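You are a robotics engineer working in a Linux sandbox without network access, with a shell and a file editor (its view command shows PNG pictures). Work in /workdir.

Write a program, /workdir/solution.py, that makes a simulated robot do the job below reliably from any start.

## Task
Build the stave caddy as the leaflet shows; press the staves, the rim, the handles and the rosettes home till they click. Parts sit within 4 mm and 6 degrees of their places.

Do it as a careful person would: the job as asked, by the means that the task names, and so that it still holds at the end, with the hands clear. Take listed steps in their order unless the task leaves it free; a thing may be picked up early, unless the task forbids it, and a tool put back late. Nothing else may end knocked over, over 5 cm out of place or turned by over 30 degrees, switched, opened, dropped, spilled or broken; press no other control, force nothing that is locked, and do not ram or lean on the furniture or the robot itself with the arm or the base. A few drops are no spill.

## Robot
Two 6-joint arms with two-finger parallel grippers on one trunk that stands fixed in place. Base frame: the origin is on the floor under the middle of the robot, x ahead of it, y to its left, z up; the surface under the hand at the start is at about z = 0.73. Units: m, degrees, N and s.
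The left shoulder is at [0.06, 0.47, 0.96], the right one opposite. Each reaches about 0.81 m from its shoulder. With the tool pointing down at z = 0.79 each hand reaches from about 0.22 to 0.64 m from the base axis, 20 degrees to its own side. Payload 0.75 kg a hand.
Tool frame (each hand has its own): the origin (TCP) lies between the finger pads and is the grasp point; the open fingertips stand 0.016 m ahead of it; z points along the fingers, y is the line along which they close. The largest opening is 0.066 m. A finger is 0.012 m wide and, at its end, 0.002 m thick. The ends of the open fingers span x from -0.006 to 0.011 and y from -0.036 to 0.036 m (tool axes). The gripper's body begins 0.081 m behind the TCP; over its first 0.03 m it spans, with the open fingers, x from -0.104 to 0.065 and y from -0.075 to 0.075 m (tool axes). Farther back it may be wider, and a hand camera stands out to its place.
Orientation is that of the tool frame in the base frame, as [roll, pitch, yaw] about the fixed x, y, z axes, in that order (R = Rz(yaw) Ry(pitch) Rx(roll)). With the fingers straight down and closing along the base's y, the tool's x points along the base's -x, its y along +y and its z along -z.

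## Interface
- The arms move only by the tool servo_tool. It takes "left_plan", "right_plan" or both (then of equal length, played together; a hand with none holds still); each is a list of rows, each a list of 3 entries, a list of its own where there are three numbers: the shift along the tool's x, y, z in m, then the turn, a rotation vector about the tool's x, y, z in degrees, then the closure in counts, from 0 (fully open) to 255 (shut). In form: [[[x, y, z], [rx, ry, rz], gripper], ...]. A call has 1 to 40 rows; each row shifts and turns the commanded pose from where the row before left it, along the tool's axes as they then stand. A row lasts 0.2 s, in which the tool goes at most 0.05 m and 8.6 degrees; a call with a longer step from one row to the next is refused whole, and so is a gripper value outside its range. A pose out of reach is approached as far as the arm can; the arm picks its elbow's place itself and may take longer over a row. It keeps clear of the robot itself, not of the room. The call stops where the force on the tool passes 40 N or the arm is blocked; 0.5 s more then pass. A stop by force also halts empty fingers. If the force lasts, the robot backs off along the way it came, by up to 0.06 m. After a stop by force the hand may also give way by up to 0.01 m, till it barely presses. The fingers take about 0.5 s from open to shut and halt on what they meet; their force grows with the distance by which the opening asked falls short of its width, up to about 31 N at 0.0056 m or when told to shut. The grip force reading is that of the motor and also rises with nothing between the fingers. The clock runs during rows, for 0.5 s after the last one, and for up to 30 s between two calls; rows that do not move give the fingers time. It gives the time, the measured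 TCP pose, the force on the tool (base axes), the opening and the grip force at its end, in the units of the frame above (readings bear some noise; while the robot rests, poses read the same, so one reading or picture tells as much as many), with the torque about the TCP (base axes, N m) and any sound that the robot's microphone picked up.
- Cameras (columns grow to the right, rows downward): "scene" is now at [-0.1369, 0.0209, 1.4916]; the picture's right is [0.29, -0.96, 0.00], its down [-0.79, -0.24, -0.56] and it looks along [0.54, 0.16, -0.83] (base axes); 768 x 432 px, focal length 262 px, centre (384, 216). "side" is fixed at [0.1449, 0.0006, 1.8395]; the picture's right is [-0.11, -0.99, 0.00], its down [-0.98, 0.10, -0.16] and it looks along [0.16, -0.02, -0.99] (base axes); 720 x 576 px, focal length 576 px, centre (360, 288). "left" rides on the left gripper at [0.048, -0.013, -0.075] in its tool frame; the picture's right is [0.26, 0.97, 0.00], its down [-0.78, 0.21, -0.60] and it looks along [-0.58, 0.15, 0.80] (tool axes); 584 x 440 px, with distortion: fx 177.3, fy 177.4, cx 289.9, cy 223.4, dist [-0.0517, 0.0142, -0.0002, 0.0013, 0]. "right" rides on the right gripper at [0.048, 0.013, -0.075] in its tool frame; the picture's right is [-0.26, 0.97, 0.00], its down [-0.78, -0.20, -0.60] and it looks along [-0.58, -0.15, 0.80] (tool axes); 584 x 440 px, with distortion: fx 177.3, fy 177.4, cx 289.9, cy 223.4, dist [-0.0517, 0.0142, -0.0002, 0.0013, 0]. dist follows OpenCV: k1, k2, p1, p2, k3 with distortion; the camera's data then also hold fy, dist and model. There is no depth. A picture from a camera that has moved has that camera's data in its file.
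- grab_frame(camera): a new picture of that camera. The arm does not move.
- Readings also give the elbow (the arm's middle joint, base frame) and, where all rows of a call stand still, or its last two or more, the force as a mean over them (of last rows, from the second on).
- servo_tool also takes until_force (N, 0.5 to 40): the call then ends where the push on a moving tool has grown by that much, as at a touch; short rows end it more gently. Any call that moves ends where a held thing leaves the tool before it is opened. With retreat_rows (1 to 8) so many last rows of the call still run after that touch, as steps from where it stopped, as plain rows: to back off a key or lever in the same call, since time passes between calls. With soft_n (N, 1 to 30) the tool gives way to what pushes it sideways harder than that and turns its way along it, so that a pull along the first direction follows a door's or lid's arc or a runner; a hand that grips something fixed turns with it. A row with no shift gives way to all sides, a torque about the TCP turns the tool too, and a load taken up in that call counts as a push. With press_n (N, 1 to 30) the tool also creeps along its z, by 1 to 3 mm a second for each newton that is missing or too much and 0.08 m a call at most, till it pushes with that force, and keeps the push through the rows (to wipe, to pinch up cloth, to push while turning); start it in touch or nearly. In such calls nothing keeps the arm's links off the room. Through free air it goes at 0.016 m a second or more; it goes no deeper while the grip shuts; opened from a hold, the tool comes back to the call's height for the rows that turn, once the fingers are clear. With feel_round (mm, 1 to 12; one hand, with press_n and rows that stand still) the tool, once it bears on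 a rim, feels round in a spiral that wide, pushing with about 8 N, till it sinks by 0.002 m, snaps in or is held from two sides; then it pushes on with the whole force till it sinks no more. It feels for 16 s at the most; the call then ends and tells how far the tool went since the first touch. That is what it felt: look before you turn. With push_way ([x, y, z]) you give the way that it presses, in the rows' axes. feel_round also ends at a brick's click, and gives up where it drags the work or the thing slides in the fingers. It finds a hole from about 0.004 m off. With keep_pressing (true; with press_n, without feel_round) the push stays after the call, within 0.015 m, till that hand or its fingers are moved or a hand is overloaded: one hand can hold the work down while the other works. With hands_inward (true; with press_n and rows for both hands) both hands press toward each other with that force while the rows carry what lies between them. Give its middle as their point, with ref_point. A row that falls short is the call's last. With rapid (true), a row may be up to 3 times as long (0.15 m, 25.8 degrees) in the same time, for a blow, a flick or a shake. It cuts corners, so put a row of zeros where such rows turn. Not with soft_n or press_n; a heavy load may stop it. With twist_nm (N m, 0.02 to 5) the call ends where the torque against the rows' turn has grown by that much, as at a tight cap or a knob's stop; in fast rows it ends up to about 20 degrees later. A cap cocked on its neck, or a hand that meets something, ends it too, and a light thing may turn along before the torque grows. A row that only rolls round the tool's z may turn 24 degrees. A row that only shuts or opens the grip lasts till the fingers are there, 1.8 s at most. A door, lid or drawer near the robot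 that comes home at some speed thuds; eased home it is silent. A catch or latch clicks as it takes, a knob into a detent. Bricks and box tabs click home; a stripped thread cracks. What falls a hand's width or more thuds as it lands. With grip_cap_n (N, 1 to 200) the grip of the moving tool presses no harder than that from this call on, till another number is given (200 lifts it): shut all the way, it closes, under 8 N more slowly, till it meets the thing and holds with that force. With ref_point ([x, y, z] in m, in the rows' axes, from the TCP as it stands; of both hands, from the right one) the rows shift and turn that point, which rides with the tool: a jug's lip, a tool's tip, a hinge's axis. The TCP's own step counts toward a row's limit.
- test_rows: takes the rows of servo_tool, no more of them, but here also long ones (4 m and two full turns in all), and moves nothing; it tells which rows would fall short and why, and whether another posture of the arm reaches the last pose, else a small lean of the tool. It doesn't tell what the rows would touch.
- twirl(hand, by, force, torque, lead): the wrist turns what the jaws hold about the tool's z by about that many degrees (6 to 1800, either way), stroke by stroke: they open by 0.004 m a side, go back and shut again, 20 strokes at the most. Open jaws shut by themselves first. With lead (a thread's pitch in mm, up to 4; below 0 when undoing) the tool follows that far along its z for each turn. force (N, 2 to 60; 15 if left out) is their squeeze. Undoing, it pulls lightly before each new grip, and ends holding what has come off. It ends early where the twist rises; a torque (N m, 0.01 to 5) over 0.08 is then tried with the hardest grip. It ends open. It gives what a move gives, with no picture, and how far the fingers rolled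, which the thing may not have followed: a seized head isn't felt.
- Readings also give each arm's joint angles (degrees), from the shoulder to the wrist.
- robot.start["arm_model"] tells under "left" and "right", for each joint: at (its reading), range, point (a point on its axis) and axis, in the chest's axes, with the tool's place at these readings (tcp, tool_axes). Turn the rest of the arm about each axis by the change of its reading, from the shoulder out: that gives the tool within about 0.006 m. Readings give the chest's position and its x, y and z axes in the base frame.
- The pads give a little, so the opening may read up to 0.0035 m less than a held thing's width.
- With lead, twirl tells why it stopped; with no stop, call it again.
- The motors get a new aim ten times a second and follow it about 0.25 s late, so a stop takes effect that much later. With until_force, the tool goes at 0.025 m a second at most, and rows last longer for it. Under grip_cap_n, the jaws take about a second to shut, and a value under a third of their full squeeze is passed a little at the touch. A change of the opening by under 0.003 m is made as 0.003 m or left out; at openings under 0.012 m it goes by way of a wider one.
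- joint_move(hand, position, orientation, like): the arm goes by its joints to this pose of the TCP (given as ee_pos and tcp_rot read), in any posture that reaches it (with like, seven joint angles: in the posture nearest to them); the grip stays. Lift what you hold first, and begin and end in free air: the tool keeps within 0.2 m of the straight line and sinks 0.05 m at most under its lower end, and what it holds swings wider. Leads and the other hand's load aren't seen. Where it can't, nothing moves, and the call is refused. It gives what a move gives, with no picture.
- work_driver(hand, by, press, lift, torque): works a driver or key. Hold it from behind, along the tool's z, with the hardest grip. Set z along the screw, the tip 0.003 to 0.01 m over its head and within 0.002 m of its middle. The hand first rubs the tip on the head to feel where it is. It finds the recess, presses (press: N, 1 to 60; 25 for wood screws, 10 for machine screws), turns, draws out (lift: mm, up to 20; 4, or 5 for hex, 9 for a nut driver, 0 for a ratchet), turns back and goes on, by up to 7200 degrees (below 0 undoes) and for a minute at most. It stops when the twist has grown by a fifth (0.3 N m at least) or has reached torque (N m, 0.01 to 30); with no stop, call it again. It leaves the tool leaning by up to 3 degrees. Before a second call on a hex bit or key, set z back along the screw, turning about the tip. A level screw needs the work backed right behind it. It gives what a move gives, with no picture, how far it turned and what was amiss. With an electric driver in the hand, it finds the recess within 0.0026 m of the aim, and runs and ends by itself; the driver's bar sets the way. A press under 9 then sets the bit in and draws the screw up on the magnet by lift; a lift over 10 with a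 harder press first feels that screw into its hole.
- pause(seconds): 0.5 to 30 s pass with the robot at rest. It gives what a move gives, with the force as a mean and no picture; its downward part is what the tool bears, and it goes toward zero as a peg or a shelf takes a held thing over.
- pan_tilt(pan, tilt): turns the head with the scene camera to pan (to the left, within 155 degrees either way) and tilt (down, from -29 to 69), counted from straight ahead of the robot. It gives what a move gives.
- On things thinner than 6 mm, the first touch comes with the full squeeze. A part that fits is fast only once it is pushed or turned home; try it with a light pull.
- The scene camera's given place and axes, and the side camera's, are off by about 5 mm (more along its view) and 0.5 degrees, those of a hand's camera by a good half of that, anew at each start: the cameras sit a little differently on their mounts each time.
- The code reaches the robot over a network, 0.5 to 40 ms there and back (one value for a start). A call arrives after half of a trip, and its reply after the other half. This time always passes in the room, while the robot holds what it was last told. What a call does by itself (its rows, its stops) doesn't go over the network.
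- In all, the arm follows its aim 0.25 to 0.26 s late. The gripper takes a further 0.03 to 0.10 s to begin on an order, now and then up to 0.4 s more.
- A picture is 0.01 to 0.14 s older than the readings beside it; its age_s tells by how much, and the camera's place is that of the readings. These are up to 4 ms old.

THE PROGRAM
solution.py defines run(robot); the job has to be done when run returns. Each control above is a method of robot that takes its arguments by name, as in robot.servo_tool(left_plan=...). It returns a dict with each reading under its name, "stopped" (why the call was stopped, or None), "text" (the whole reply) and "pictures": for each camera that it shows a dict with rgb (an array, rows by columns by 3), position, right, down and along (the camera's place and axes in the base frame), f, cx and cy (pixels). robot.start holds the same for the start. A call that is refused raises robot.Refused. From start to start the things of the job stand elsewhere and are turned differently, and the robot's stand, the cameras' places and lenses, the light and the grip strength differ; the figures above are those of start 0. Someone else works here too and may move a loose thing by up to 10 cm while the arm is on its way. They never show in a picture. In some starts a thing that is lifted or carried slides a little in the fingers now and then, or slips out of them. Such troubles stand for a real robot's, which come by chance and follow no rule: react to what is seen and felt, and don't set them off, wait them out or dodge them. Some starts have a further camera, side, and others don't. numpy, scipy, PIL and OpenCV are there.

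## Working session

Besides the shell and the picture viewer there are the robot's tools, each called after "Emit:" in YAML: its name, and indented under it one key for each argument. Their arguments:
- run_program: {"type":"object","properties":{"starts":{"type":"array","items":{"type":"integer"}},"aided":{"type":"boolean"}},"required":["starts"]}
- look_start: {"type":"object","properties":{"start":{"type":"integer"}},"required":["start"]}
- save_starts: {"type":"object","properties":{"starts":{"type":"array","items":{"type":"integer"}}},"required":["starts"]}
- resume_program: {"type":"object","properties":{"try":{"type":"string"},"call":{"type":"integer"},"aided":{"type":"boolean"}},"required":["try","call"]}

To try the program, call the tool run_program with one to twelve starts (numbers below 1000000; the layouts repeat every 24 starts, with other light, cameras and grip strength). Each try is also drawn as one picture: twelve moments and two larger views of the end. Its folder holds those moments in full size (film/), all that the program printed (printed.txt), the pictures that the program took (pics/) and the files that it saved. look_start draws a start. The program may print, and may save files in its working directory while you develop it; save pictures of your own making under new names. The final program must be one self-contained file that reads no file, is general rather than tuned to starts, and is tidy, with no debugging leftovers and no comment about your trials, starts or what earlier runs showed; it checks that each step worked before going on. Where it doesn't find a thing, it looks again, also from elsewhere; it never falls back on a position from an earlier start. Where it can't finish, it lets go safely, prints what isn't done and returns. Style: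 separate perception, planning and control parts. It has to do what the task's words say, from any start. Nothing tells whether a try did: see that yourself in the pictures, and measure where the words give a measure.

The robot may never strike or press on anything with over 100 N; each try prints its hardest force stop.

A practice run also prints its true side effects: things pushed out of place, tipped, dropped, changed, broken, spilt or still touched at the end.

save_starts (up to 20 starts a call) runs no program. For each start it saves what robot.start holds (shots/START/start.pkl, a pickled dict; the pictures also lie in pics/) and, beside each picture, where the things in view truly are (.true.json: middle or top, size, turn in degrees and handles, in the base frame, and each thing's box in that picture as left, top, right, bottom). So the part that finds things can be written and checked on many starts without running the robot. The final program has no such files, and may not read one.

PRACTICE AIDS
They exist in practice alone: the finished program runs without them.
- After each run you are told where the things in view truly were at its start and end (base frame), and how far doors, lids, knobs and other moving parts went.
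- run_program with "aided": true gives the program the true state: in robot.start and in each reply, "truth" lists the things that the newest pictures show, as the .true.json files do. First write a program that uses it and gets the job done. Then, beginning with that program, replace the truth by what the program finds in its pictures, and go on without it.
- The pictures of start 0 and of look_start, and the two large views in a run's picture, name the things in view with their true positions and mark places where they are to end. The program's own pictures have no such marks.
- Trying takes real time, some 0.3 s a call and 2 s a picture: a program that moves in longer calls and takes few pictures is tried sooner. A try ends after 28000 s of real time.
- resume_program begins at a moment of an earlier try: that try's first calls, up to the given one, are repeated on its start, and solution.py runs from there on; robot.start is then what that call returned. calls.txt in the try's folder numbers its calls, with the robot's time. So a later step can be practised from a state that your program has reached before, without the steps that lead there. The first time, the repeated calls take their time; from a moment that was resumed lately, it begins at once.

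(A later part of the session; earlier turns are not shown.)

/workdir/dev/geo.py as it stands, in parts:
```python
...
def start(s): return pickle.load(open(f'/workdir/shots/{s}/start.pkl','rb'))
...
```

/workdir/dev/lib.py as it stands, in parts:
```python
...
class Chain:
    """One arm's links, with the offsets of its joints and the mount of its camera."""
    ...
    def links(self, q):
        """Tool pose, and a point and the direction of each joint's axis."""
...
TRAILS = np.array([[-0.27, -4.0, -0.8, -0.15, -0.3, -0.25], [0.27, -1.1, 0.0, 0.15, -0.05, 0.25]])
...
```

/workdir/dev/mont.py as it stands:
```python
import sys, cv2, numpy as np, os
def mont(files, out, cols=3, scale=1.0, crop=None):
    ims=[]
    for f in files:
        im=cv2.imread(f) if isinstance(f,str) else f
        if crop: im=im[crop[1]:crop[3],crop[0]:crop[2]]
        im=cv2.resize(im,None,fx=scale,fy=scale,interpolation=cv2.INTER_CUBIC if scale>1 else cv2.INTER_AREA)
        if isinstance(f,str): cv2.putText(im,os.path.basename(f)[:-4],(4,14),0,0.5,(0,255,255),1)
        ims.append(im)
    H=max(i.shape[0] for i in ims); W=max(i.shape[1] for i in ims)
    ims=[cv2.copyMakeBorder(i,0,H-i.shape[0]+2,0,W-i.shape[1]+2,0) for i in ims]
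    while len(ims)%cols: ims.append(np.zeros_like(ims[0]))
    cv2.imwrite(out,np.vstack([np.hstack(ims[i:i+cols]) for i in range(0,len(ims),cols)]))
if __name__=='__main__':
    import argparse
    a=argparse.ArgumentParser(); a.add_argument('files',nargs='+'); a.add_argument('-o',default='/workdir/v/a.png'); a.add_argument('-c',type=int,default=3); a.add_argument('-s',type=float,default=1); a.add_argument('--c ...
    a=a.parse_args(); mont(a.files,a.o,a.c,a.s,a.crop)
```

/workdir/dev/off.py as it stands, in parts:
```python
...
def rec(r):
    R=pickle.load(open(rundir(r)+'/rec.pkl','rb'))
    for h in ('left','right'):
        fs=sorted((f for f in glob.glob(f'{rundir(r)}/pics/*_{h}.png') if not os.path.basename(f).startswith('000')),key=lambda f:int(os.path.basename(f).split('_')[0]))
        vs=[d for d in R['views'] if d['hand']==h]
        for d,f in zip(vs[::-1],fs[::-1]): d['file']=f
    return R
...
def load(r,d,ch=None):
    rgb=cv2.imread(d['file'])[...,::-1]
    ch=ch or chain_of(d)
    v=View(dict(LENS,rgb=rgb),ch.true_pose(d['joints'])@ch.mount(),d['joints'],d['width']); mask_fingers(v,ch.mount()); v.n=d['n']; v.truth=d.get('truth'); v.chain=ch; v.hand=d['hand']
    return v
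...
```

```bash
cd /workdir/dev; cat src/00_head.py src/20_view.py src/40_edges.py; cat off.py
```

```text
"""Builds the stave caddy: pad, ten staves, four bands, rim, two handles and two rosettes.

Sections: geometry, kit and robot data, perception, control, planning, the job.
Lengths are in metres, angles in degrees, poses are 4 x 4 matrices in the base frame.
"""
import contextlib
import copy
import functools
import itertools

import cv2
import numpy as np
from scipy import ndimage
from scipy.optimize import least_squares
from scipy.spatial.transform import Rotation

MM = 0.001
UP = np.array([0.0, 0.0, 1.0])


def note(*words):
    pass


class Trouble(Exception):
    """A step has not worked out."""


# ======================================================================================
# Geometry
# ======================================================================================

def spin(axis, angle):
    """Rotation matrix about the x (0), y (1) or z (2) axis."""
    c, s = np.cos(np.radians(angle)), np.sin(np.radians(angle))
    i, j = (axis + 1) % 3, (axis + 2) % 3
    m = np.eye(3)
    m[i, i], m[i, j], m[j, i], m[j, j] = c, -s, s, c
    return m


def from_rotvec(vector):
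    return cv2.Rodrigues(np.radians(np.asarray(vector, float)))[0]


def to_rotvec(matrix):
    return Rotation.from_matrix(matrix).as_rotvec(degrees=True)


def turn_onto(a, b):
    """The shortest rotation that takes one direction to another."""
    axis = np.cross(a, b)
    return from_rotvec(unit(axis) * np.degrees(np.arctan2(np.linalg.norm(axis), np.dot(a, b))))


def pose(position=(0, 0, 0), rotation=np.eye(3)):
    m = np.eye(4)
    m[:3, :3], m[:3, 3] = rotation, position
    return m


def flat_pose(x, y, z, yaw):
    return pose((x, y, z), spin(2, yaw))


def inverse(m):
    return pose(-m[:3, :3].T @ m[:3, 3], m[:3, :3].T)


def apply(m, points):
    return np.asarray(points, float) @ m[:3, :3].T + m[:3, 3]


def shifted(m, shift):
    return pose(m[:3, 3] + shift, m[:3, :3])


def nudged(m, change):
    """The pose shifted (mm) along and turned about its own axes."""
    return m @ pose(np.asarray(change[:3]) * MM, from_rotvec(change[3:]))


def blend(a, b, share):
    turn = from_rotvec(share * to_rotvec(a[:3, :3].T @ b[:3, :3]))
    return pose(a[:3, 3] + share * (b[:3, 3] - a[:3, 3]), a[:3, :3] @ turn)


def gap(a, b):
    """Distance and angle between two poses."""
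    return np.linalg.norm(a[:3, 3] - b[:3, 3]), np.linalg.norm(to_rotvec(a[:3, :3].T @ b[:3, :3]))


def unit(v):
    v = np.asarray(v, float)
    return v / np.maximum(np.linalg.norm(v, axis=-1, keepdims=True), 1e-12)


def bearing(v):
    return np.degrees(np.arctan2(v[1], v[0]))


def heading(angle):
    return spin(2, angle)[:, 0]


def yaw_of(m):
    return bearing(m[:3, 0])


def tilt_of(m):
    return np.degrees(np.arccos(np.clip(m[2, 2], -1, 1)))


def wrap(angle, period=360.0):
    return (angle + period / 2) % period - period / 2


def hand_down(yaw, lean=0.0, lean_to=None):
    """Tool rotation with the camera facing along yaw and the fingers leaning towards lean_to."""
    across = heading((yaw if lean_to is None else lean_to) - 90)
    return from_rotvec(lean * across) @ spin(2, yaw) @ np.diag([-1.0, 1.0, -1.0])

# ======================================================================================
# Perception: pictures
# ======================================================================================

class View:
    """A picture with its lens and the pose of its camera."""

    def __init__(self, picture, camera=None, joints=None, width=None):
        self.rgb = np.asarray(picture["rgb"], np.float32)
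        self.focal = np.array([picture["f"], picture.get("fy", picture["f"])], float)
        self.centre = np.array([picture["cx"], picture["cy"]], float)
        self.dist = np.array(picture.get("dist", np.zeros(5)), float)
        if camera is None:
            axes = np.column_stack([picture["right"], picture["down"], picture["along"]])
            camera = pose(picture["position"], Rotation.from_matrix(axes).as_matrix())
        self.camera, self.joints, self.width = camera, joints, width
        self.free = np.ones(self.rgb.shape[:2], np.float32)
        self.cache = {}

    @property
    def eye(self):
        return self.camera[:3, 3]

    def project(self, points, camera=None):
        camera = self.camera if camera is None else camera
        p = (np.asarray(points) - camera[:3, 3]) @ camera[:3, :3]
        depth = np.maximum(p[..., 2], 1e-4)
        x, y = p[..., 0] / depth, p[..., 1] / depth
        k1, k2, p1, p2, _ = self.dist
        r2 = np.minimum(x * x + y * y, 6.0)
        k = 1 + k1 * r2 + k2 * r2 * r2
        u = x * k + 2 * p1 * x * y + p2 * (r2 + 2 * x * x)
        v = y * k + p1 * (r2 + 2 * y * y) + 2 * p2 * x * y
        return np.stack([u, v], -1) * self.focal + self.centre

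    def rays(self, pixels):
        matrix = np.array([[self.focal[0], 0, self.centre[0]], [0, self.focal[1], self.centre[1]], [0, 0, 1]])
        pixels = np.asarray(pixels, float)
        flat = cv2.undistortPoints(pixels.reshape(-1, 1, 2), matrix, self.dist)[:, 0]
        rays = unit(np.column_stack([flat, np.ones(len(flat))])) @ self.camera[:3, :3].T
        return rays.reshape(pixels.shape[:-1] + (3,))

    def on_level(self, pixels, z):
        """The points at height z that these pixels show."""
        rays = self.rays(pixels)
        return self.eye + rays * ((z - self.eye[2]) / np.minimum(rays[..., 2], -1e-3))[..., None]

    def read(self, pixels, image=None):
        """Values of the picture, or of another layer of it, between the pixels; zero outside."""
        pixels = np.asarray(pixels)
        count = pixels.size // 2
        flat = np.zeros((-(-count // 1024) * 1024, 2), np.float32)
        flat[:count] = np.clip(pixels.reshape(-1, 2), -1e4, 1e4)
        image = self.rgb if image is None else image
        values = cv2.remap(image, flat.reshape(-1, 1024, 2), None, cv2.INTER_LINEAR)
        return values.reshape((-1,) + image.shape[2:])[:count].reshape(pixels.shape[:-1] + image.shape[2:])

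    def shows(self, points):
        """Which points lie in the picture and clear of the fingers."""
        return self.read(self.project(points), self.free) > 0.99

    def hide(self, corners, camera=None):
        """Marks what a convex body with these corners hides; its part behind the lens is cut off."""
        camera = self.camera if camera is None else camera
        depth = (corners - camera[:3, 3]) @ camera[:3, 2] - 2 * MM
        cuts = [corners[a] + (corners[b] - corners[a]) * depth[a] / (depth[a] - depth[b])
                for a in np.flatnonzero(depth > 0) for b in np.flatnonzero(depth <= 0)]
        if depth.max() > 0:
            pixels = self.project(np.vstack([corners[depth > 0], *cuts]), camera)
            cv2.fillConvexPoly(self.free, cv2.convexHull(np.round(pixels).astype(np.int32)), 0)

    def shrunk(self, factor):
        """A coarser copy of the view, in which the grain of a near thing no longer shows."""
        view = copy.copy(self)
        view.rgb, view.free = (cv2.resize(layer, None, fx=1 / factor, fy=1 / factor, interpolation=cv2.INTER_AREA)
                               for layer in (self.rgb, self.free))
        view.focal, view.centre, view.cache = self.focal / factor, (self.centre + 0.5) / factor - 0.5, {}
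        return view

    def riding_with(self, other):
        """A copy of the view for looking at what is held: nothing is hidden, and its camera is where the other's is."""
        view = copy.copy(self)
        view.free, view.camera = np.ones_like(self.free), other.camera
        return view

    def behind(self, bodies):
        """A copy of the view in which these convex bodies hide what lies behind them."""
        view = copy.copy(self)
        view.free = self.free.copy()
        for corners in bodies:
            view.hide(corners)
        return view


def gauss_newton(residuals, start, rounds=6, step=1e-3):
    """Least squares for small, well-scaled problems."""
    x = np.array(start, float)
    for _ in range(rounds):
        r = residuals(x)
        jacobian = np.column_stack([(residuals(x + step * e) - r) / step for e in np.eye(len(x))])
        change = np.linalg.lstsq(jacobian, -r, rcond=None)[0]
        x += change
        if np.abs(change).max() < 2e-3:
            break
    return x


def soften(errors, scale):
    """Errors in units of scale, with the large ones made to count little."""
    e = errors / scale
    return np.sign(e) * 2 * np.sqrt(np.log1p(e * e / 4))


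# ======================================================================================
# Perception: the hand's own fingers
# ======================================================================================

# Outline edges of the finger on the tool's +y side, from its inner face (mm), the side on
# which the background lies, and the number of points to check on each.
FINGER_EDGES = [((9.36, 5.30, 9.38), (16.54, 20.48, -26.12), 1, 12),
                ((2.68, 0.08, 16.89), (-2.10, 0.08, 16.43), -1, 5),
                ((-5.12, 0.93, 7.83), (-23.49, 6.00, -43.57), -1, 14)]
FINGER_HULLS = [[(7.5, 0, 18), (7.5, 3, 18), (-6, 0, 18), (-6, 3, 18), (18, 23, -28), (18, 4, -28),
                 (-30, 6, -58), (-30, 30, -58)],
                [(19, 4, -28), (19, 24, -28), (25, 6, -37), (25, 28, -37), (27, 6, -48), (27, 30, -48),
                 (-30, 6, -58), (-30, 45, -58), (25, 6, -68), (25, 45, -68)]]
MOUNT_SPREAD = np.array([3.0, 3.0, 3.0, 0.3, 0.3, 0.3])


def finger_outline(view, mount, shifts=np.zeros(3)):
    """Pixels on the outline of both fingers, and the normals that point to the background."""
    pixels, normals = [], []
    for side in (-1, 1):
        for a, b, outward, count in FINGER_EDGES:
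            points = (np.linspace(a, b, count) * MM + [0, view.width / 2, 0]) * [1, side, 1]
            u = view.project(points - shifts[..., None, :], mount)
            t = unit(np.gradient(u, axis=-2))
            pixels.append(u)
            normals.append(t[..., ::-1] * [1, -1] * outward * side)
    return np.concatenate(pixels, -2), np.concatenate(normals, -2)


def mask_fingers(view, mount):
    """Marks what the fingers and the gripper's body hide."""
    for side, hull in itertools.product((-1, 1), FINGER_HULLS):
        view.hide((np.array(hull) * MM + [0, view.width / 2, 0]) * [1, side, 1], mount)
    view.free[345:] = 0
    view.free = cv2.erode(view.free, np.ones((3, 3), np.uint8))


def sight_fingers(chain, views):
    """The mount error that the open fingers show, and their measured outline."""
    view = views[0]
    light = np.mean([v.rgb.max(2) for v in views], axis=0)
    shifts = np.array(list(itertools.product(range(-11, 12), repeat=3)), float)
    u, n = finger_outline(view, chain.nominal_mount, shifts * MM)
    outside = np.minimum(view.read(u + 1.5 * n, light), view.read(u + 5 * n, light))
    scores = np.clip(outside - view.read(u - 1.5 * n, light), -60, 90).sum(1)
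    fits = []
    for _ in range(4):
        best = shifts[scores.argmax()]
        scores[np.linalg.norm(shifts - best, axis=1) < 4] = -np.inf
        error = np.r_[best, 0, 0, 0]
        for reach in (2.5, 1.5, 1.0):
            outline = trace_fingers(view, chain.mount(error), light, reach)
            error = gauss_newton(lambda e: np.r_[finger_errors(chain, outline, e), e / MOUNT_SPREAD], error, 3)
        close = np.abs(finger_errors(chain, outline, error)) < 1.5
        fits.append((outline[2][close].sum(), error, outline))
    return max(fits, key=lambda f: f[0])[1:]


def trace_fingers(view, mount, light, reach):
    """The dark-to-light edges next to the expected outline, and a weight for each."""
    u, n = finger_outline(view, mount)
    steps = np.arange(-reach - 2, reach + 2.01, 0.25)
    profiles = view.read(u[:, None] + n[:, None] * steps[:, None], light)
    first = (profiles[:, 12:-4] - profiles[:, 4:-12]).argmax(1)
    windows = np.array([p[k:k + 17] for p, k in zip(profiles, first)])
    low, high = windows[:, :2].mean(1), windows[:, -2:].mean(1)
    share = np.clip((high[:, None] - windows) / np.maximum(high - low, 1)[:, None], 0, 1)
    edge = u + n * (steps[first] + 0.25 * (share.sum(1) - 0.5))[:, None]
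    return view, edge, np.clip((high - low - 25) / 40, 0, 1)


def finger_errors(chain, outline, mount_error):
    view, edge, weight = outline
    u, n = finger_outline(view, chain.mount(mount_error))
    return soften(((edge - u) * n).sum(1), 0.25) * weight



# ======================================================================================
# Perception: outlines
# ======================================================================================

def edge_strength(view, points, tangents):
    """How clearly an edge runs through each point along its tangent (-1 to 1), and whether it shows."""
    if "edges" not in view.cache:
        fine = cv2.resize(np.log(view.rgb + 25), None, fx=2, fy=2, interpolation=cv2.INTER_CUBIC)
        fine = cv2.GaussianBlur(fine, (0, 0), 0.9)
        gx, gy = cv2.Sobel(fine, cv2.CV_32F, 1, 0) / 4, cv2.Sobel(fine, cv2.CV_32F, 0, 1) / 4
        view.cache["edges"] = np.dstack([(gx * gx).mean(2), (gx * gy).mean(2), (gy * gy).mean(2)])
    pixels = view.project(points)
    tx, ty = np.moveaxis(unit(view.project(points + tangents * MM) - pixels), -1, 0)
    xx, xy, yy = np.moveaxis(view.read(2 * pixels + 0.5, view.cache["edges"]), -1, 0)
    along = np.sqrt(np.maximum(xx * tx * tx + 2 * xy * tx * ty + yy * ty * ty, 0))
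    across = np.sqrt(np.maximum(xx + yy - along * along, 0))
    shown = view.read(pixels, view.free) > 0.99
    return shown * (across - along) / (across + 0.06), shown


def cord_edges(view, centres, tangents, radius, flat=None):
    """Edge strengths on both sides of a round cord, or of one drawn out by the vector flat."""
    side = unit(np.cross(tangents, centres - view.eye))
    offset = radius * side
    if flat is not None:
        offset = offset + np.sign((side * flat).sum(-1, keepdims=True)) * flat
    return edge_strength(view, np.stack([centres + offset, centres - offset]), tangents)


def rod_score(views, feet, tops, count=8):
    """How clearly the views show both sides of staves that run from these feet to these tops."""
    shares = np.linspace(0, 1, count)[:, None]
    centres = feet[..., None, :] + shares * (tops - feet)[..., None, :]
    total, weight = 0.0, 0.0
    for view in views:
        strength, shown = cord_edges(view, centres, unit(tops - feet)[..., None, :], STAVE_RADIUS)
        sides = strength.sum(-1)
        total = total + 0.5 * sides.mean(0) + 0.5 * sides.min(0)
        weight = weight + shown.sum(-1).mean(0)
    return total / np.maximum(weight, 0.7 * count)


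def standing_score(views, places, low, high):
    """rod_score for upright staves, between two heights."""
    flat = np.asarray(places)[..., :3] * [1, 1, 0]
    return rod_score(views, flat + low * UP, flat + high * UP)


def climb(score, start, steps, rounds=5):
    """Searches ever finer grids about the best parameters so far; returns them and their score."""
    best, steps = np.array(start, float), np.array(steps, float)
    reach = range(-2, 3) if len(best) <= 3 else range(-1, 2)
    grid = np.array(list(itertools.product(reach, repeat=len(best))))
    for _ in range(rounds):
        trials = best + grid * steps
        scores = score(trials)
        best, steps = trials[scores.argmax()], steps * (0.5 if len(best) <= 3 else 0.7)
    return best, scores.max()


def laid_out(trials, points, shift=True):
    """A model's points (or, without shift, its directions) for each trial of x, y and yaw."""
    turned = (points[:, 0] + 1j * points[:, 1]) * np.exp(1j * np.radians(trials[:, 2:3]))
    if shift:
        turned = turned + trials[:, :1] + 1j * trials[:, 1:2]
    return np.stack([turned.real, turned.imag, np.broadcast_to(points[:, 2], turned.shape)], -1)


def trial_of(place):
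    return np.array([place[0, 3], place[1, 3], yaw_of(place)])


class Chart:
    """A grid on a level plane, for looking at the table from straight above."""

    def __init__(self, middle, half, z, cell):
        self.cell = cell
        steps = np.arange(-round(half / cell), round(half / cell) + 1) * cell
        self.points = np.stack(np.broadcast_arrays(middle[0] + steps[None, :], middle[1] + steps[:, None], z), -1)

    def of(self, view, layer=None):
        return view.read(view.project(self.points), layer)

    def stencil(self, paint, half, yaw):
        """A small chart of a model, turned by yaw; paint gives its value at a model's x and y."""
        steps = np.arange(-round(half / self.cell), round(half / self.cell) + 1) * self.cell
        local = (steps[None, :] + 1j * steps[:, None]) * np.exp(-1j * np.radians(yaw))
        return paint(local.real, local.imag).astype(np.float32)

    def matches(self, layer, paint, half, yaws, count, apart):
        """The best places (x, y, yaw, score) of a stencil on a layer, no two closer than apart."""
        layer = layer.astype(np.float32)
        maps = np.array([cv2.filter2D(layer, -1, self.stencil(paint, half, yaw), borderType=cv2.BORDER_CONSTANT)
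                         for yaw in yaws])
        best, which, found = maps.max(0), maps.argmax(0), []
        for _ in range(count):
            cell = np.unravel_index(best.argmax(), best.shape)
            found.append((*self.points[cell][:2], yaws[which[cell]], best[cell]))
            best[np.linalg.norm(self.points - self.points[cell], axis=2) < apart] = -np.inf
        return found


def box_distance(x, y, half_x, half_y, radius=0.0):
    """Distance beyond the outline of a rectangle with rounded corners; negative inside."""
    dx, dy = np.abs(x) - half_x + radius, np.abs(y) - half_y + radius
    return np.hypot(np.maximum(dx, 0), np.maximum(dy, 0)) + np.minimum(np.maximum(dx, dy), 0) - radius


def trace(view, points, tangents, image, reach):
    """The edges next to an outline: their pixels, normals and weights; NaN weighs what is hidden."""
    pixels = view.project(points)
    normals = unit(view.project(points + tangents * MM) - pixels)[:, ::-1] * [1, -1]
    steps = np.arange(-reach - 1.25, reach + 1.26, 0.25)
    profiles = view.read(pixels[:, None] + normals[:, None] * steps[:, None], image).reshape(len(points), len(steps), -1)
    slopes, steps = np.sqrt(np.mean((profiles[:, 8:] - profiles[:, :-8]) ** 2, axis=2)), steps[4:-4]
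    peaks = (slopes[:, 1:-1] >= slopes[:, :-2]) & (slopes[:, 1:-1] >= slopes[:, 2:])
    ranks = peaks * slopes[:, 1:-1] * np.exp(-(steps[1:-1] / reach) ** 2)
    best, rows = ranks.argmax(1) + 1, np.arange(len(points))
    before, top, after = (slopes[rows, best + k] for k in (-1, 0, 1))
    offsets = steps[best] + 0.125 * np.clip((after - before) / np.maximum(2 * top - before - after, 1e-6), -1, 1)
    weights = (ranks.max(1) > 0) * np.clip((top - 5) / 15, 0, 1)
    shown = view.read(pixels, view.free) > 0.99
    return pixels + normals * offsets[:, None], normals, np.where(shown, weights, np.nan)


def fit_outline(views, outline, spread, start=None, layer=None, reaches=(3.0, 2.0, 1.5)):
    """Fits a model to the edges in some views.

    outline(parameters, eye) gives the model's points and tangents; each parameter is expected
    within its spread of zero. Returns the parameters, and for each view and point how well an
    edge bears it out (0 to 1; NaN where it is hidden).
    """
    spread = np.array(spread, float)
    x = np.zeros(len(spread)) if start is None else start / spread
    images = [view.rgb if layer is None else layer(view) for view in views]

    def misses(x):
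        return np.array([((view.project(outline(x * spread, view.eye)[0]) - edge) * normal).sum(1)
                         for view, (edge, normal, _) in zip(views, traces)])

    for reach in reaches:
        traces = [trace(view, *outline(x * spread, view.eye), image, reach) for view, image in zip(views, images)]
        weights = np.array([t[2] for t in traces])
        x = gauss_newton(lambda x: np.r_[(soften(misses(x), 0.15 * reach) * np.nan_to_num(weights)).ravel(),
                                         soften(x, 1.0)], x, 3)
    return x * spread, weights * (np.abs(misses(x)) < 0.8)


def support(marks, least=0.3):
    """The share of an outline's visible points that edges bear out; less if too few are visible."""
    return np.nansum(marks) / max(np.isfinite(marks).sum(), least * np.size(marks))


def circles(centres, radius, count=10):
    """Points and tangents of level circles."""
    angles = 2 * np.pi * np.arange(count) / count
    out = np.column_stack([np.cos(angles), np.sin(angles), np.zeros(count)])
    points = np.reshape(centres, (-1, 1, 3)) + radius * out
    return points.reshape(-1, 3), np.tile(np.cross(UP, out), (len(points), 1))


def box_sides(half_x, half_y, inset, count):
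    """Points along a rectangle's four sides, short of its corners, and their outward normals."""
    points, normals = [], []
    for angle, (out, along) in zip((0, 90, 180, 270), itertools.cycle([(half_x, half_y), (half_y, half_x)])):
        points += [out * heading(angle) + s * heading(angle + 90) for s in np.linspace(inset - along, along - inset, count)]
        normals += [heading(angle)] * count
    return np.array(points), np.array(normals)


ANY_LEVEL = (10, 10, 10, 10)


def moved(place, change):
    """A level pose shifted along the base's x and y (mm), turned and, with a fourth number, raised."""
    shift = np.array([change[0], change[1], sum(change[3:])]) * MM
    return flat_pose(*place[:3, 3] + shift, yaw_of(place) + change[2])


def fit_load(view, tool, load, outline, reaches=(3, 2, 1.5)):
    """The pose in the tool frame of a part that may have slid or swung in the fingers, and its support.

    outline(pose, eye) gives the part's points and tangents.
    """
    def moved_outline(change, eye):
        return outline(nudged(tool, change) @ load, eye)

    trials = np.array([(x, 0, z, 0, swing, 0) for x in range(-8, 9, 2) for z in range(-4, 11, 2) for swing in range(-16, 17, 2)])
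    points, tangents = np.swapaxes([moved_outline(trial, view.eye) for trial in trials], 0, 1)
    starts = [np.zeros(6), trials[edge_strength(view, points, tangents)[0].mean(1).argmax()]]
    fits = [fit_outline([view], moved_outline, (3, 1, 3, 3, 5, 2), start, reaches=reaches) for start in starts]
    change, marks = max(fits, key=lambda fit: support(fit[1]))
    note("load", change, [support(f[1]) for f in fits])
    return nudged(np.eye(4), change) @ load, support(marks)
from lib import *
import pickle,json,glob,os,time
np.set_printoptions(suppress=True,linewidth=220,precision=2)
def rundir(r): return r if os.path.isdir(r) else sorted(glob.glob(f'/workdir/runs/{r}*'))[0]
import functools
@functools.lru_cache(64)
def rec(r):
    R=pickle.load(open(rundir(r)+'/rec.pkl','rb'))
    for h in ('left','right'):
        fs=sorted((f for f in glob.glob(f'{rundir(r)}/pics/*_{h}.png') if not os.path.basename(f).startswith('000')),key=lambda f:int(os.path.basename(f).split('_')[0]))
        vs=[d for d in R['views'] if d['hand']==h]
        for d,f in zip(vs[::-1],fs[::-1]): d['file']=f
    return R
LENS=dict(f=177.3,fy=177.4,cx=289.9,cy=223.4,dist=[-0.0517,0.0142,-0.0002,0.0013,0])
import geo
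_p=geo.start(0)['pictures']['right']; LENS={k:_p[k] for k in LENS}
def chain_of(d):
    ch=Chain(d['hand']); ch.offsets=d['offsets']; ch.mount_error=d['mount']; return ch
def load(r,d,ch=None):
    rgb=cv2.imread(d['file'])[...,::-1]
    ch=ch or chain_of(d)
    v=View(dict(LENS,rgb=rgb),ch.true_pose(d['joints'])@ch.mount(),d['joints'],d['width']); mask_fingers(v,ch.mount()); v.n=d['n']; v.truth=d.get('truth'); v.chain=ch; v.hand=d['hand']
    return v
def getview(r,n,ch=None): return load(r,[d for d in rec(r)['views'] if d['n']==n][0],ch)
def bgr(v): return np.ascontiguousarray(np.clip(v.rgb if hasattr(v,'rgb') else v,0,255).astype(np.uint8)[...,::-1])
def draw(v,pts=(),scale=2,colour=(0,255,0),im=None,r=1):
    if im is None: im=cv2.resize(bgr(v),None,fx=scale,fy=scale,interpolation=cv2.INTER_CUBIC)
    for u in v.project(np.asarray(pts).reshape(-1,3)) if len(pts) else []:
        if np.abs(u).max()<2000: cv2.circle(im,tuple(int(round(c*16)) for c in (u+0.5)*scale-0.5),r*16,colour,-1,cv2.LINE_AA,4)
    return im
def ortho(v,frame,hx,hy,res=0.25e-3):
    xs=np.arange(-hx,hx,res)+res/2; ys=np.arange(-hy,hy,res)+res/2
    P=np.stack(np.broadcast_arrays(xs[None,:],-ys[:,None],0.),-1)
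    u=v.project(apply(frame,P)).astype(np.float32)
    return cv2.remap(bgr(v),u,None,cv2.INTER_CUBIC)
from mont import mont
def things(name,truth): return [t for t in truth or [] if name in t['name']]
import lib as _lib
class _U(pickle.Unpickler):
    def persistent_load(self,i): return None
    def find_class(self,m,n): return getattr(_lib,n) if hasattr(_lib,n) and isinstance(getattr(_lib,n),type) and not m.startswith(('numpy','scipy')) else super().find_class(m,n)
def ck(r,n): return _U(open(rundir(r)+'/ck_%d.pkl'%n,'rb')).load()
```

```bash
cd /workdir/dev; cat > /tmp/t1.py <<'E'
from off import *
for hand in ('left','right'):
    allT=[]
    for d in sorted(glob.glob('/workdir/runs/04[3-9]_*')+glob.glob('/workdir/runs/050_*')):
        try: R=pickle.load(open(d+'/rec.pkl','rb'))
        except Exception: continue
        S=[n for n in R['notes'] if n[0]=='send' and n[2]==hand]
        if len(S)<60: continue
        T=np.array([s[8] for s in S[20:]])
        allT.append(T)
        dev=np.abs(T-TRAILS)
        print(hand,os.path.basename(d),len(S),'med',np.median(T,0)[0],np.median(T,0)[1],'maxdev',dev.max((0,1)))
    A=np.concatenate(allT)
    for p in (1,5,50,95,99): print(p,np.percentile(A,p,axis=0).ravel())
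E
PYTHONPATH=. python /tmp/t1.py | grep -v start | head -20;  PYTHONPATH=. python /tmp/t1.py | grep start | awk '{print}' | cut -c1-200 | sed -n '1,24p'
```

```text
Traceback (most recent call last):
  File "/tmp/t1.py", line 1, in <module>
    from off import *
  File "/workdir/dev/off.py", line 1, in <module>
    from lib import *
  File "/workdir/dev/lib.py", line 11, in <module>
    import cv2
ModuleNotFoundError: No module named 'cv2'
Traceback (most recent call last):
  File "/tmp/t1.py", line 1, in <module>
    from off import *
  File "/workdir/dev/off.py", line 1, in <module>
    from lib import *
  File "/workdir/dev/lib.py", line 11, in <module>
    import cv2
ModuleNotFoundError: No module named 'cv2'
```

```bash
cd /workdir/dev; cat > py <<'E'
#!/bin/bash
cd /workdir/dev; PYTHONPATH=/workdir/dev:$PYTHONPATH python "$@"
E
chmod +x py; ./py /tmp/t1.py > /tmp/t1.out; grep -v start /tmp/t1.out; grep start /tmp/t1.out | sed 's/med.*maxdev//' | cut -c1-120
```

```text
1 [-0.57 -5.74 -1.81 -0.51 -0.97 -1.04  0.15 -2.53 -0.89  0.   -0.28 -0.08]
5 [-0.4  -5.05 -1.39 -0.28 -0.38 -0.72  0.21 -1.73 -0.64  0.04 -0.15 -0.03]
50 [-0.28 -4.01 -0.92 -0.08 -0.09 -0.25  0.28 -0.93 -0.17  0.13  0.09  0.27]
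95 [-0.21 -3.83 -0.66  0.07  0.1  -0.07  0.52 -0.58  0.12  0.46  0.32  0.45]
99 [-0.1  -3.72  0.12  0.39  0.23 -0.01  0.67  0.06  0.8   1.26  0.46  0.57]
1 [-0.56 -5.38 -1.97 -0.74 -1.05 -0.58  0.01 -2.2  -0.96 -0.1  -0.68 -0.08]
5 [-0.44 -4.37 -1.05 -0.27 -0.36 -0.44  0.16 -1.22 -0.51 -0.04 -0.27 -0.01]
50 [-0.29 -4.11 -0.81 -0.04 -0.1  -0.21  0.28 -0.95 -0.22  0.11 -0.05  0.2 ]
95 [-0.17 -3.81 -0.59  0.09  0.15 -0.02  0.43 -0.63  0.07  0.34  0.23  0.44]
99 [-0.07 -3.17 -0.44  0.31  0.27  0.13  0.65  0.28  0.31  0.67  0.58  0.83]
left 043_start12 96  [0.05 0.42 0.33 0.19 0.4  0.21]
left 043_start16 113  [0.42 0.69 0.43 0.26 0.35 0.25]
left 043_start3 140  [0.41 2.   1.17 1.52 0.7  1.21]
left 045_start21 69  [0.15 0.35 0.28 0.14 0.33 0.19]
left 046_start25 93  [0.22 3.03 0.34 0.25 0.39 0.58]
left 046_start26 107  [0.06 0.56 0.36 0.21 0.43 0.18]
left 046_start28 114  [0.14 0.43 0.37 0.2  0.38 0.16]
left 046_start30 97  [0.11 0.34 0.41 0.23 0.38 0.32]
left 046_start31 92  [0.1  0.39 0.37 0.2  0.44 0.18]
left 046_start34 138  [0.11 0.44 0.3  0.22 0.41 0.23]
left 046_start36 91  [0.05 0.45 0.34 0.18 0.38 0.19]
left 046_start38 107  [0.09 0.48 0.4  0.15 0.44 0.24]
left 046_start46 89  [0.15 0.77 0.93 0.13 0.76 0.25]
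left 050_start27 103  [0.19 0.4  0.28 0.2  0.45 0.69]
left 050_start29 203  [0.06 0.41 0.59 0.38 0.49 0.48]
left 050_start32 117  [0.14 0.45 0.47 0.17 0.44 0.18]
left 050_start33 124  [0.06 0.47 0.67 0.12 0.51 0.25]
left 050_start35 131  [0.34 0.94 0.71 0.14 0.37 0.34]
left 050_start39 105  [0.07 0.69 0.48 0.13 0.45 0.15]
left 050_start40 102  [0.1  0.4  0.46 0.17 0.38 0.25]
left 050_start42 113  [0.04 0.31 0.36 0.21 0.39 0.35]
left 050_start43 126  [0.06 0.27 0.36 0.17 0.37 0.32]
left 050_start44 127  [0.09 0.37 0.36 0.22 0.43 0.19]
right 043_start0 316  [0.36 1.6  0.39 0.94 0.39 0.41]
right 043_start12 365  [0.13 0.51 0.52 0.35 0.44 0.3 ]
right 043_start16 675  [0.53 1.66 1.52 0.81 1.06 0.79]
right 043_start18 235  [0.06 0.4  0.57 0.25 0.48 0.28]
right 043_start2 316  [0.17 0.5  0.37 0.24 0.5  0.29]
right 043_start22 390  [0.13 0.46 0.49 0.26 0.37 0.34]
right 043_start3 528  [0.26 0.54 0.62 0.41 0.9  0.44]
right 043_start4 360  [0.13 0.39 0.56 0.26 0.56 0.3 ]
right 043_start7 311  [0.14 0.51 0.4  0.23 0.45 0.24]
right 046_start25 332  [0.49 0.49 0.61 0.25 0.46 0.29]
right 046_start26 435  [0.18 0.62 0.52 0.32 0.41 0.26]
right 046_start28 412  [0.15 0.59 0.54 0.34 0.59 0.33]
right 046_start30 415  [0.18 0.41 0.45 0.25 0.41 0.29]
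right 046_start31 816  [0.19 0.44 0.53 0.58 0.57 0.47]
right 046_start34 395  [0.17 0.53 0.55 0.2  0.47 0.31]
right 046_start36 501  [0.14 0.65 0.44 0.28 0.51 0.46]
right 046_start38 442  [0.14 3.14 0.5  0.31 1.01 0.47]
right 046_start41 91  [0.   0.09 0.12 0.16 0.23 0.17]
right 046_start46 306  [0.29 0.65 1.43 0.63 0.83 0.39]
right 049_start3 107  [0.35 0.5  0.23 0.43 0.66 0.6 ]
right 050_start24 335  [0.14 0.71 0.59 0.35 0.46 0.34]
right 050_start27 387  [0.13 0.38 0.42 0.24 0.49 0.22]
right 050_start29 464  [0.12 0.53 0.74 0.22 0.55 0.27]
right 050_start32 444  [0.21 0.46 0.53 0.28 0.49 0.32]
right 050_start33 450  [0.46 0.36 0.57 0.29 0.39 0.4 ]
right 050_start35 513  [0.71 0.91 0.58 0.25 0.54 0.42]
right 050_start37 345  [0.1  0.5  0.55 0.4  0.52 0.36]
right 050_start39 515  [0.11 0.74 0.6  0.3  0.58 0.34]
right 050_start40 517  [0.13 0.43 0.65 0.43 0.5  0.44]
right 050_start42 395  [0.12 0.58 0.63 0.23 0.59 0.27]
right 050_start43 564  [0.13 1.22 0.91 4.05 0.8  3.51]
right 050_start44 465  [0.19 0.43 0.57 0.43 0.58 0.45]
```

```bash
cd /workdir/dev; cat > /tmp/t2.py <<'E'
from off import *
import sys
r,hand,a,b=sys.argv[1],sys.argv[2],int(sys.argv[3]),int(sys.argv[4])
R=rec(r); ch=Chain(hand)
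calls={c[0]:c for c in R['calls']}
for s in R['notes']:
    if s[0]=='send' and s[2]==hand and a<=s[1]<=b:
        _,n,_,aims,aim,q,goal,trail,trails,_,F,w=s
        wrist=ch.links(q)[1][4]; L=np.array([1,np.linalg.norm((wrist-ch.shoulder)[:2]),1,1,1,1])
        rep=calls[n][3]
        print(n,len(aims),'q',q.round(0),'tr',(aim-q)/L,'q3read',rep[hand+'_joint angles'][2],'F',F.round(0), str(rep['stopped'])[:20] if rep['stopped'] else '')
E
./py /tmp/t2.py 050_start37 left 380 499 | head -70
```

```text
430 8 q [ 26.  23.  93.   0.  66. -32.] tr [ 0.25 -1.12 -0.81  0.01 -0.12 -0.26] q3read 0.0 F [-4.  2.  1.] 
432 8 q [ 27.  48.  48.   1.  81. -27.] tr [ 0.34 -1.62 -0.42 -0.07 -0.19  0.54] q3read 0.0 F [-6.  3. -1.] 
434 9 q [ 21.  59.  40.   8.  80. -73.] tr [-0.3  -1.06 -0.5   0.24  0.17 -0.33] q3read 0.0 F [ 2. -1.  1.] 
436 3 q [ 21.  62.  42.   8.  75. -74.] tr [-0.22 -0.87 -0.49  0.35 -0.14 -0.03] q3read 0.0 F [-2.  0.  0.] 
437 1 q [ 21.  62.  42.   9.  75. -73.] tr [ 0.39 -0.98 -1.03  0.03 -0.29  0.3 ] q3read 0.0 F [-6.  3.  1.] 
438 1 q [ 21.  62.  42.   8.  74. -73.] tr [ 0.26 -0.92 -1.2   0.07  0.31 -0.36] q3read 0.0 F [-3.  1.  1.] 
439 1 q [ 21.  62.  42.   8.  74. -73.] tr [-0.16 -1.11 -0.91  0.14 -0.08 -0.42] q3read 0.0 F [-3.  1.  1.] 
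440 3 q [ 21.  64.  43.   9.  72. -74.] tr [-0.23 -0.31 -1.1   0.06  0.43 -0.27] q3read 0.0 F [1. 0. 2.] 
441 2 q [ 21.  64.  42.   9.  73. -74.] tr [-0.06 -0.77 -0.42 -0.08 -0.47 -0.06] q3read 0.0 F [-8.  3.  5.] 
442 0 q [ 21.  64.  42.   8.  73. -74.] tr [-0.04 -0.53 -0.73  0.01  0.39 -0.04] q3read 0.0 F [ 2. -0.  4.] 
443 1 q [ 20.  70.  31.  10.  84. -73.] tr [-0.35  5.74 -8.66  0.34  4.75  0.81] q3read 0.0 F [-5.  2.  2.] 
444 3 q [ 20.  67.  30.  10.  87. -72.] tr [-0.34  2.49 -8.19  0.26  4.53  0.84] q3read 0.0 F [ 6. -3. -2.] 
445 18 q [61. 40. 63. -5. 71. 46.] tr [-0.66  0.38 -2.13  0.37  1.42 -0.19] q3read 0.0 F [ 1. -2.  2.] 
447 2 q [61. 50. 47. -5. 85. 46.] tr [-0.84  0.7  -3.5   0.58  2.   -1.07] q3read 0.0 F [-3.  6. -0.] 
449 1 q [61. 51. 47. -5. 84. 46.] tr [-0.89  0.32 -2.31  0.86  1.66 -0.94] q3read 0.0 F [ 1. -1.  1.] 
450 1 q [61. 51. 47. -4. 84. 45.] tr [-0.77  0.34 -2.71  0.63  2.   -0.83] q3read 0.0 F [ 1. -1.  0.] 
451 1 q [61. 51. 47. -4. 84. 45.] tr [-0.78  0.53 -3.24  0.61  2.28 -0.73] q3read 0.0 F [ 0.  0. -0.] 
452 1 q [61. 51. 47. -4. 85. 45.] tr [-0.68  0.51 -3.4   0.71  2.03 -0.74] q3read 0.0 F [-1.  3. -0.] 
453 1 q [61. 51. 47. -4. 85. 45.] tr [-0.58  0.77 -3.97  0.49  2.5  -0.85] q3read 0.0 F [-0. -0. -0.] 
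455 3 q [61. 51. 49. -5. 82. 46.] tr [-0.52  0.64 -3.2   0.59  2.   -0.35] q3read 0.0 F [-2.  3. -1.] 
457 3 q [61. 49. 52. -5. 81. 46.] tr [-0.53 -2.85 -2.09  0.5   1.49 -0.45] q3read 0.0 F [ 3. -7. -0.] 
459 8 q [60. 43. 66. -3. 64. 46.] tr [-0.79 -3.17 -1.41  0.91  0.83 -1.19] q3read 0.0 F [ 3. -5. -1.] 
461 0 q [60. 43. 66. -3. 64. 46.] tr [-0.77 -3.14 -1.42  0.76  0.97 -1.2 ] q3read 0.0 F [-1.  0. -1.] 
462 5 q [60. 40. 62. -3. 72. 46.] tr [-0.73 -2.44 -3.09  0.78  1.7  -1.26] q3read 0.0 F [-1.  0. -2.] 
463 11 q [59. 46. 51.  1. 73. -3.] tr [-0.73  1.31 -4.18  0.73  2.19 -0.75] q3read 0.0 F [-3.  5.  1.] 
465 11 q [23. 19. 97.  1. 65. 25.] tr [-0.12 -1.71 -1.56  0.19  1.37  0.1 ] q3read 0.0 F [ 3. -1. -0.] 
467 11 q [ 15.  10. 112.   1.  58. -28.] tr [-0.34 -2.28 -1.47  0.09  1.44 -0.41] q3read 0.0 F [ 3. -0. -1.] 
469 12 q [ 12.  21. 111.   0.  49. -86.] tr [-0.17  0.86 -1.51  0.15  1.61 -0.28] q3read 0.0 F [1. 0. 2.] 
471 3 q [ 12.  27. 112.   1.  42. -85.] tr [ 0.24  0.16 -1.2   0.07  1.36  0.09] q3read 0.0 F [ 1. -0.  0.] 
472 1 q [ 12.  27. 111.   1.  43. -86.] tr [-0.26 -3.06 -1.93  0.15  1.38 -0.35] q3read 0.0 F [-2. -0. -2.] 
473 2 q [ 13.  27. 112.   0.  42. -85.] tr [ 0.02 -0.45 -1.15  0.41  1.65 -0.27] q3read 0.0 F [1. 1. 2.] 
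474 1 q [ 12.  27. 112.   1.  43. -85.] tr [-0.29 -4.   -1.19  0.39  1.59 -0.52] q3read 0.0 F [ 1. -1. -1.] 
475 3 q [ 12.  30. 112.   1.  40. -85.] tr [ 0.2  -0.25 -1.18  0.13  1.34  0.11] q3read 0.0 F [-0.  1.  2.] 
476 1 q [ 12.  30. 112.   1.  40. -85.] tr [ 0.19  0.99 -1.31  0.13  0.92  0.13] q3read 0.0 F [-3.  2. 10.] 
477 0 q [ 12.  30. 112.   0.  40. -85.] tr [ 0.18  0.67 -1.07  0.32  1.1  -0.13] q3read 0.0 F [-2.  1.  8.] 
478 2 q [ 12.  35. 102.   2.  55. -87.] tr [-0.4   0.3  -2.35  0.16  2.04 -0.24] q3read 0.0 F [-3.  1.  2.] 
479 3 q [ 11.  31. 101.   2.  59. -87.] tr [-0.21 -3.33 -2.09 -0.1   1.64  0.44] q3read 0.0 F [-1.  0.  1.] 
480 20 q [58. 43. 58.  5. 77. 40.] tr [-0.43  0.94 -2.63  0.54  1.86 -0.47] q3read 0.0 F [-1.  0.  1.] 
482 1 q [58. 53. 41.  4. 91. 42.] tr [-0.75  2.49 -5.48  0.6   2.76  0.17] q3read 0.0 F [-4.  6. -1.] 
484 1 q [58. 53. 41.  4. 90. 42.] tr [-0.64  1.32 -3.82  0.7   2.31 -0.05] q3read 0.0 F [-0. -1.  1.] 
485 1 q [58. 53. 41.  4. 89. 42.] tr [-0.65  1.51 -4.19  0.75  2.89 -0.66] q3read 0.0 F [ 1. -2.  0.] 
486 1 q [58. 53. 41.  4. 90. 42.] tr [-0.56  1.48 -4.24  0.5   2.41 -0.61] q3read 0.0 F [-3.  5. -0.] 
487 1 q [58. 53. 41.  4. 90. 42.] tr [-0.1   1.48 -4.37  0.49  2.37 -0.62] q3read 0.0 F [-3.  3.  0.] 
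488 1 q [58. 54. 41.  4. 91. 42.] tr [-0.75  1.09 -4.02  0.75  2.03 -0.48] q3read 0.0 F [-3.  5. -0.] 
490 4 q [58. 54. 43.  4. 88. 42.] tr [-0.64  0.52 -2.69  0.5   1.7  -0.35] q3read 0.0 F [-1. -0.  1.] 
492 3 q [58. 50. 48.  4. 86. 42.] tr [-0.66 -1.31 -3.36  0.49  2.09 -0.55] q3read 0.0 F [ 1. -4. -1.] 
494 8 q [57. 45. 62.  7. 69. 39.] tr [-0.75 -3.21 -1.41  0.85  1.12 -0.7 ] q3read 0.0 F [ 3. -5. -1.] 
496 0 q [57. 45. 62.  6. 69. 39.] tr [-0.75 -3.15 -1.47  0.9   1.37 -0.69] q3read 0.0 F [ 1. -2.  1.] 
497 5 q [57. 42. 57.  6. 77. 40.] tr [-0.66 -2.49 -3.14  0.39  1.56 -0.02] q3read 0.0 F [-0.  0. -2.] 
498 14 q [ 61.  48.  47.   0.  75. -32.] tr [-0.29  0.38 -3.15  0.61  1.38 -0.9 ] q3read 0.0 F [-4.  4. -2.] 
```

```bash
cd /workdir/dev; cat > /tmp/t3.py <<'E'
from off import *
R=rec('050_start37'); calls={c[0]:c for c in R['calls']}
for n in (443,444):
    print([l for l in calls[n][3]['text'].split('\n') if not l.startswith(('right_','chest','head'))])
E
./py /tmp/t3.py; grep -n "^\[4[34]" ../runs/050_start37/log.txt | cut -c1-200; grep -h ">>" ../runs/0[45]*/log.txt | sed 's/^\[[0-9]*\] *>> //' | sed 's/[-0-9.]\+/N/g' | cut -c1-150 | sort | uniq -c | sort -rn | head -20; python - <<'E'
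import pickle
s=pickle.load(open('/workdir/shots/0/start.pkl','rb'))
print([j['range'] for j in s['arm_model']['left']['joints']] if 'joints' in s['arm_model']['left'] else s['arm_model']['left'])
E
```

```text
['time_s: 774.7', 'left_ee_pos: [0.5951, 0.2352, 0.7565]', 'left_tcp_rot: [-172.9, 8.3, 88.9]', 'left_wrist_force: [-5.1, 1.9, 1.6]', 'left_torque: [0.01, -0.07, -0.02]', 'left_width: 0.0077', 'left_finger_force: 1.2', 'left_joint angles: [20.2, 70.1, 0.0, 30.2, 10.2, 84.0, -72.9]', 'left_elbow: [0.3438, 0.365, 1.006]', "left joints allow a turn about the tool's z of: [100.0, -240.0]"]
['time_s: 776.6', 'left_ee_pos: [0.5957, 0.2346, 0.7887]', 'left_tcp_rot: [-173.1, 8.5, 88.8]', 'left_wrist_force: [5.5, -3.0, -1.8]', 'left_torque: [-0.01, -0.08, -0.08]', 'left_width: 0.0075', 'left_finger_force: 0.4', 'left_joint angles: [20.2, 67.0, 0.0, 30.3, 10.2, 86.6, -72.4]', 'left_elbow: [0.3411, 0.3659, 1.0231]', "left joints allow a turn about the tool's z of: [100.0, -240.0]"]
185:[433] band grip [554.96 209.97 738.  ] 0.0 0.221 8.0 [-17.34  48.    15.86]
186:[435] band again [-0.5   0.01  0.  ] 0.726
187:[440] reached [ 0.52 -1.05 -0.12]
188:[441] band reached [ 0.07 -0.36 -2.65]
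189:[442] band play 0.007
190:[446] held band [-0.25  0.29 -0.21  2.19] 0.776
191:[446] caddy [-0.05 -0.54 -2.04] 0.485 [0.84] [0.76 0.76 0.   0.75 0.84 0.3  0.   0.83 0.91 1.  ]
192:[448] held band [-0.25  0.4  -0.1   2.5 ] 0.78
193:[448] caddy [-0.32  0.11 -1.84] 0.164 [0.79] [0.74 0.3  0.   0.92 0.69 0.   0.   0.64 0.75 1.  ]
    454 heard: snap
    352 stops so far: N, the hardest at N N
      8 right hand out of reach, approached as far as the arm can: row N (row N: the arm would meet the robot's body; short by N m and N degrees)
      8 left hand out of reach, approached as far as the arm can: row N (row N: joint N at its end (N is at the shoulder); short by N m and N degrees)
      7 right hand out of reach, approached as far as the arm can: row N (row N: joint N at its end (N is at the shoulder); short by N m and N degrees)
      4 heard: snap | stops so far: N, the hardest at N N
      3 stopped in row N (left hand): the held thing left the tool; the commanded pose is now the measured one
      2 stopped in row N (right hand): the held thing left the tool; the commanded pose is now the measured one
      2 heard: thud | stopped in row N (left hand): the held thing left the tool; the commanded pose is now the measured one
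      1 stops so far: N, the hardest at N N | stopped in row N (left hand): the force on the tool passed its limit at N N (the readings are from after the sto
      1 stopped in row N (left hand): the force on the tool passed its limit at N N (the readings are from after the stop); the commanded pose is now the meas
      1 heard: thud | stopped in row N (right hand): the held thing left the tool; the commanded pose is now the measured one
{'at': [61.82, 26.49, 0.0, 50.49, 0.03, 104.34, 61.42], 'range': [[-175.0, 175.0], [-104.0, 70.0], [0.0, 0.0], [2.0, 178.0], [-175.0, 175.0], [-105.0, 126.0], [-175.0, 175.0]], 'point': [[0.06, 0.47, -0.048], [0.06, 0.47, 0.0], [0.06, 0.47, 0.0], [0.1484, 0.3051, 0.242], [0.2404, 0.1333, 0.287], [0.2864, 0.0474, 0.3096], [0.2852, 0.0495, 0.2048]], 'axis': [[0.0, 0.0, -1.0], [0.8815, 0.4722, 0.0], [0.0, 0.0, 0.0], [0.8815, 0.4722, 0.0], [-0.4601, 0.8588, -0.2254], [0.8815, 0.4721, -0.0005], [0.0113, -0.02, 0.9997]], 'slides': [False, False, False, False, False, False, False], 'tcp': [0.2842, 0.0514, 0.1099], 'tool_axes': [[-0.9999, 0.0063, 0.0107], [0.0065, 0.9998, 0.0199], [-0.0105, 0.02, -0.9997]]}
```

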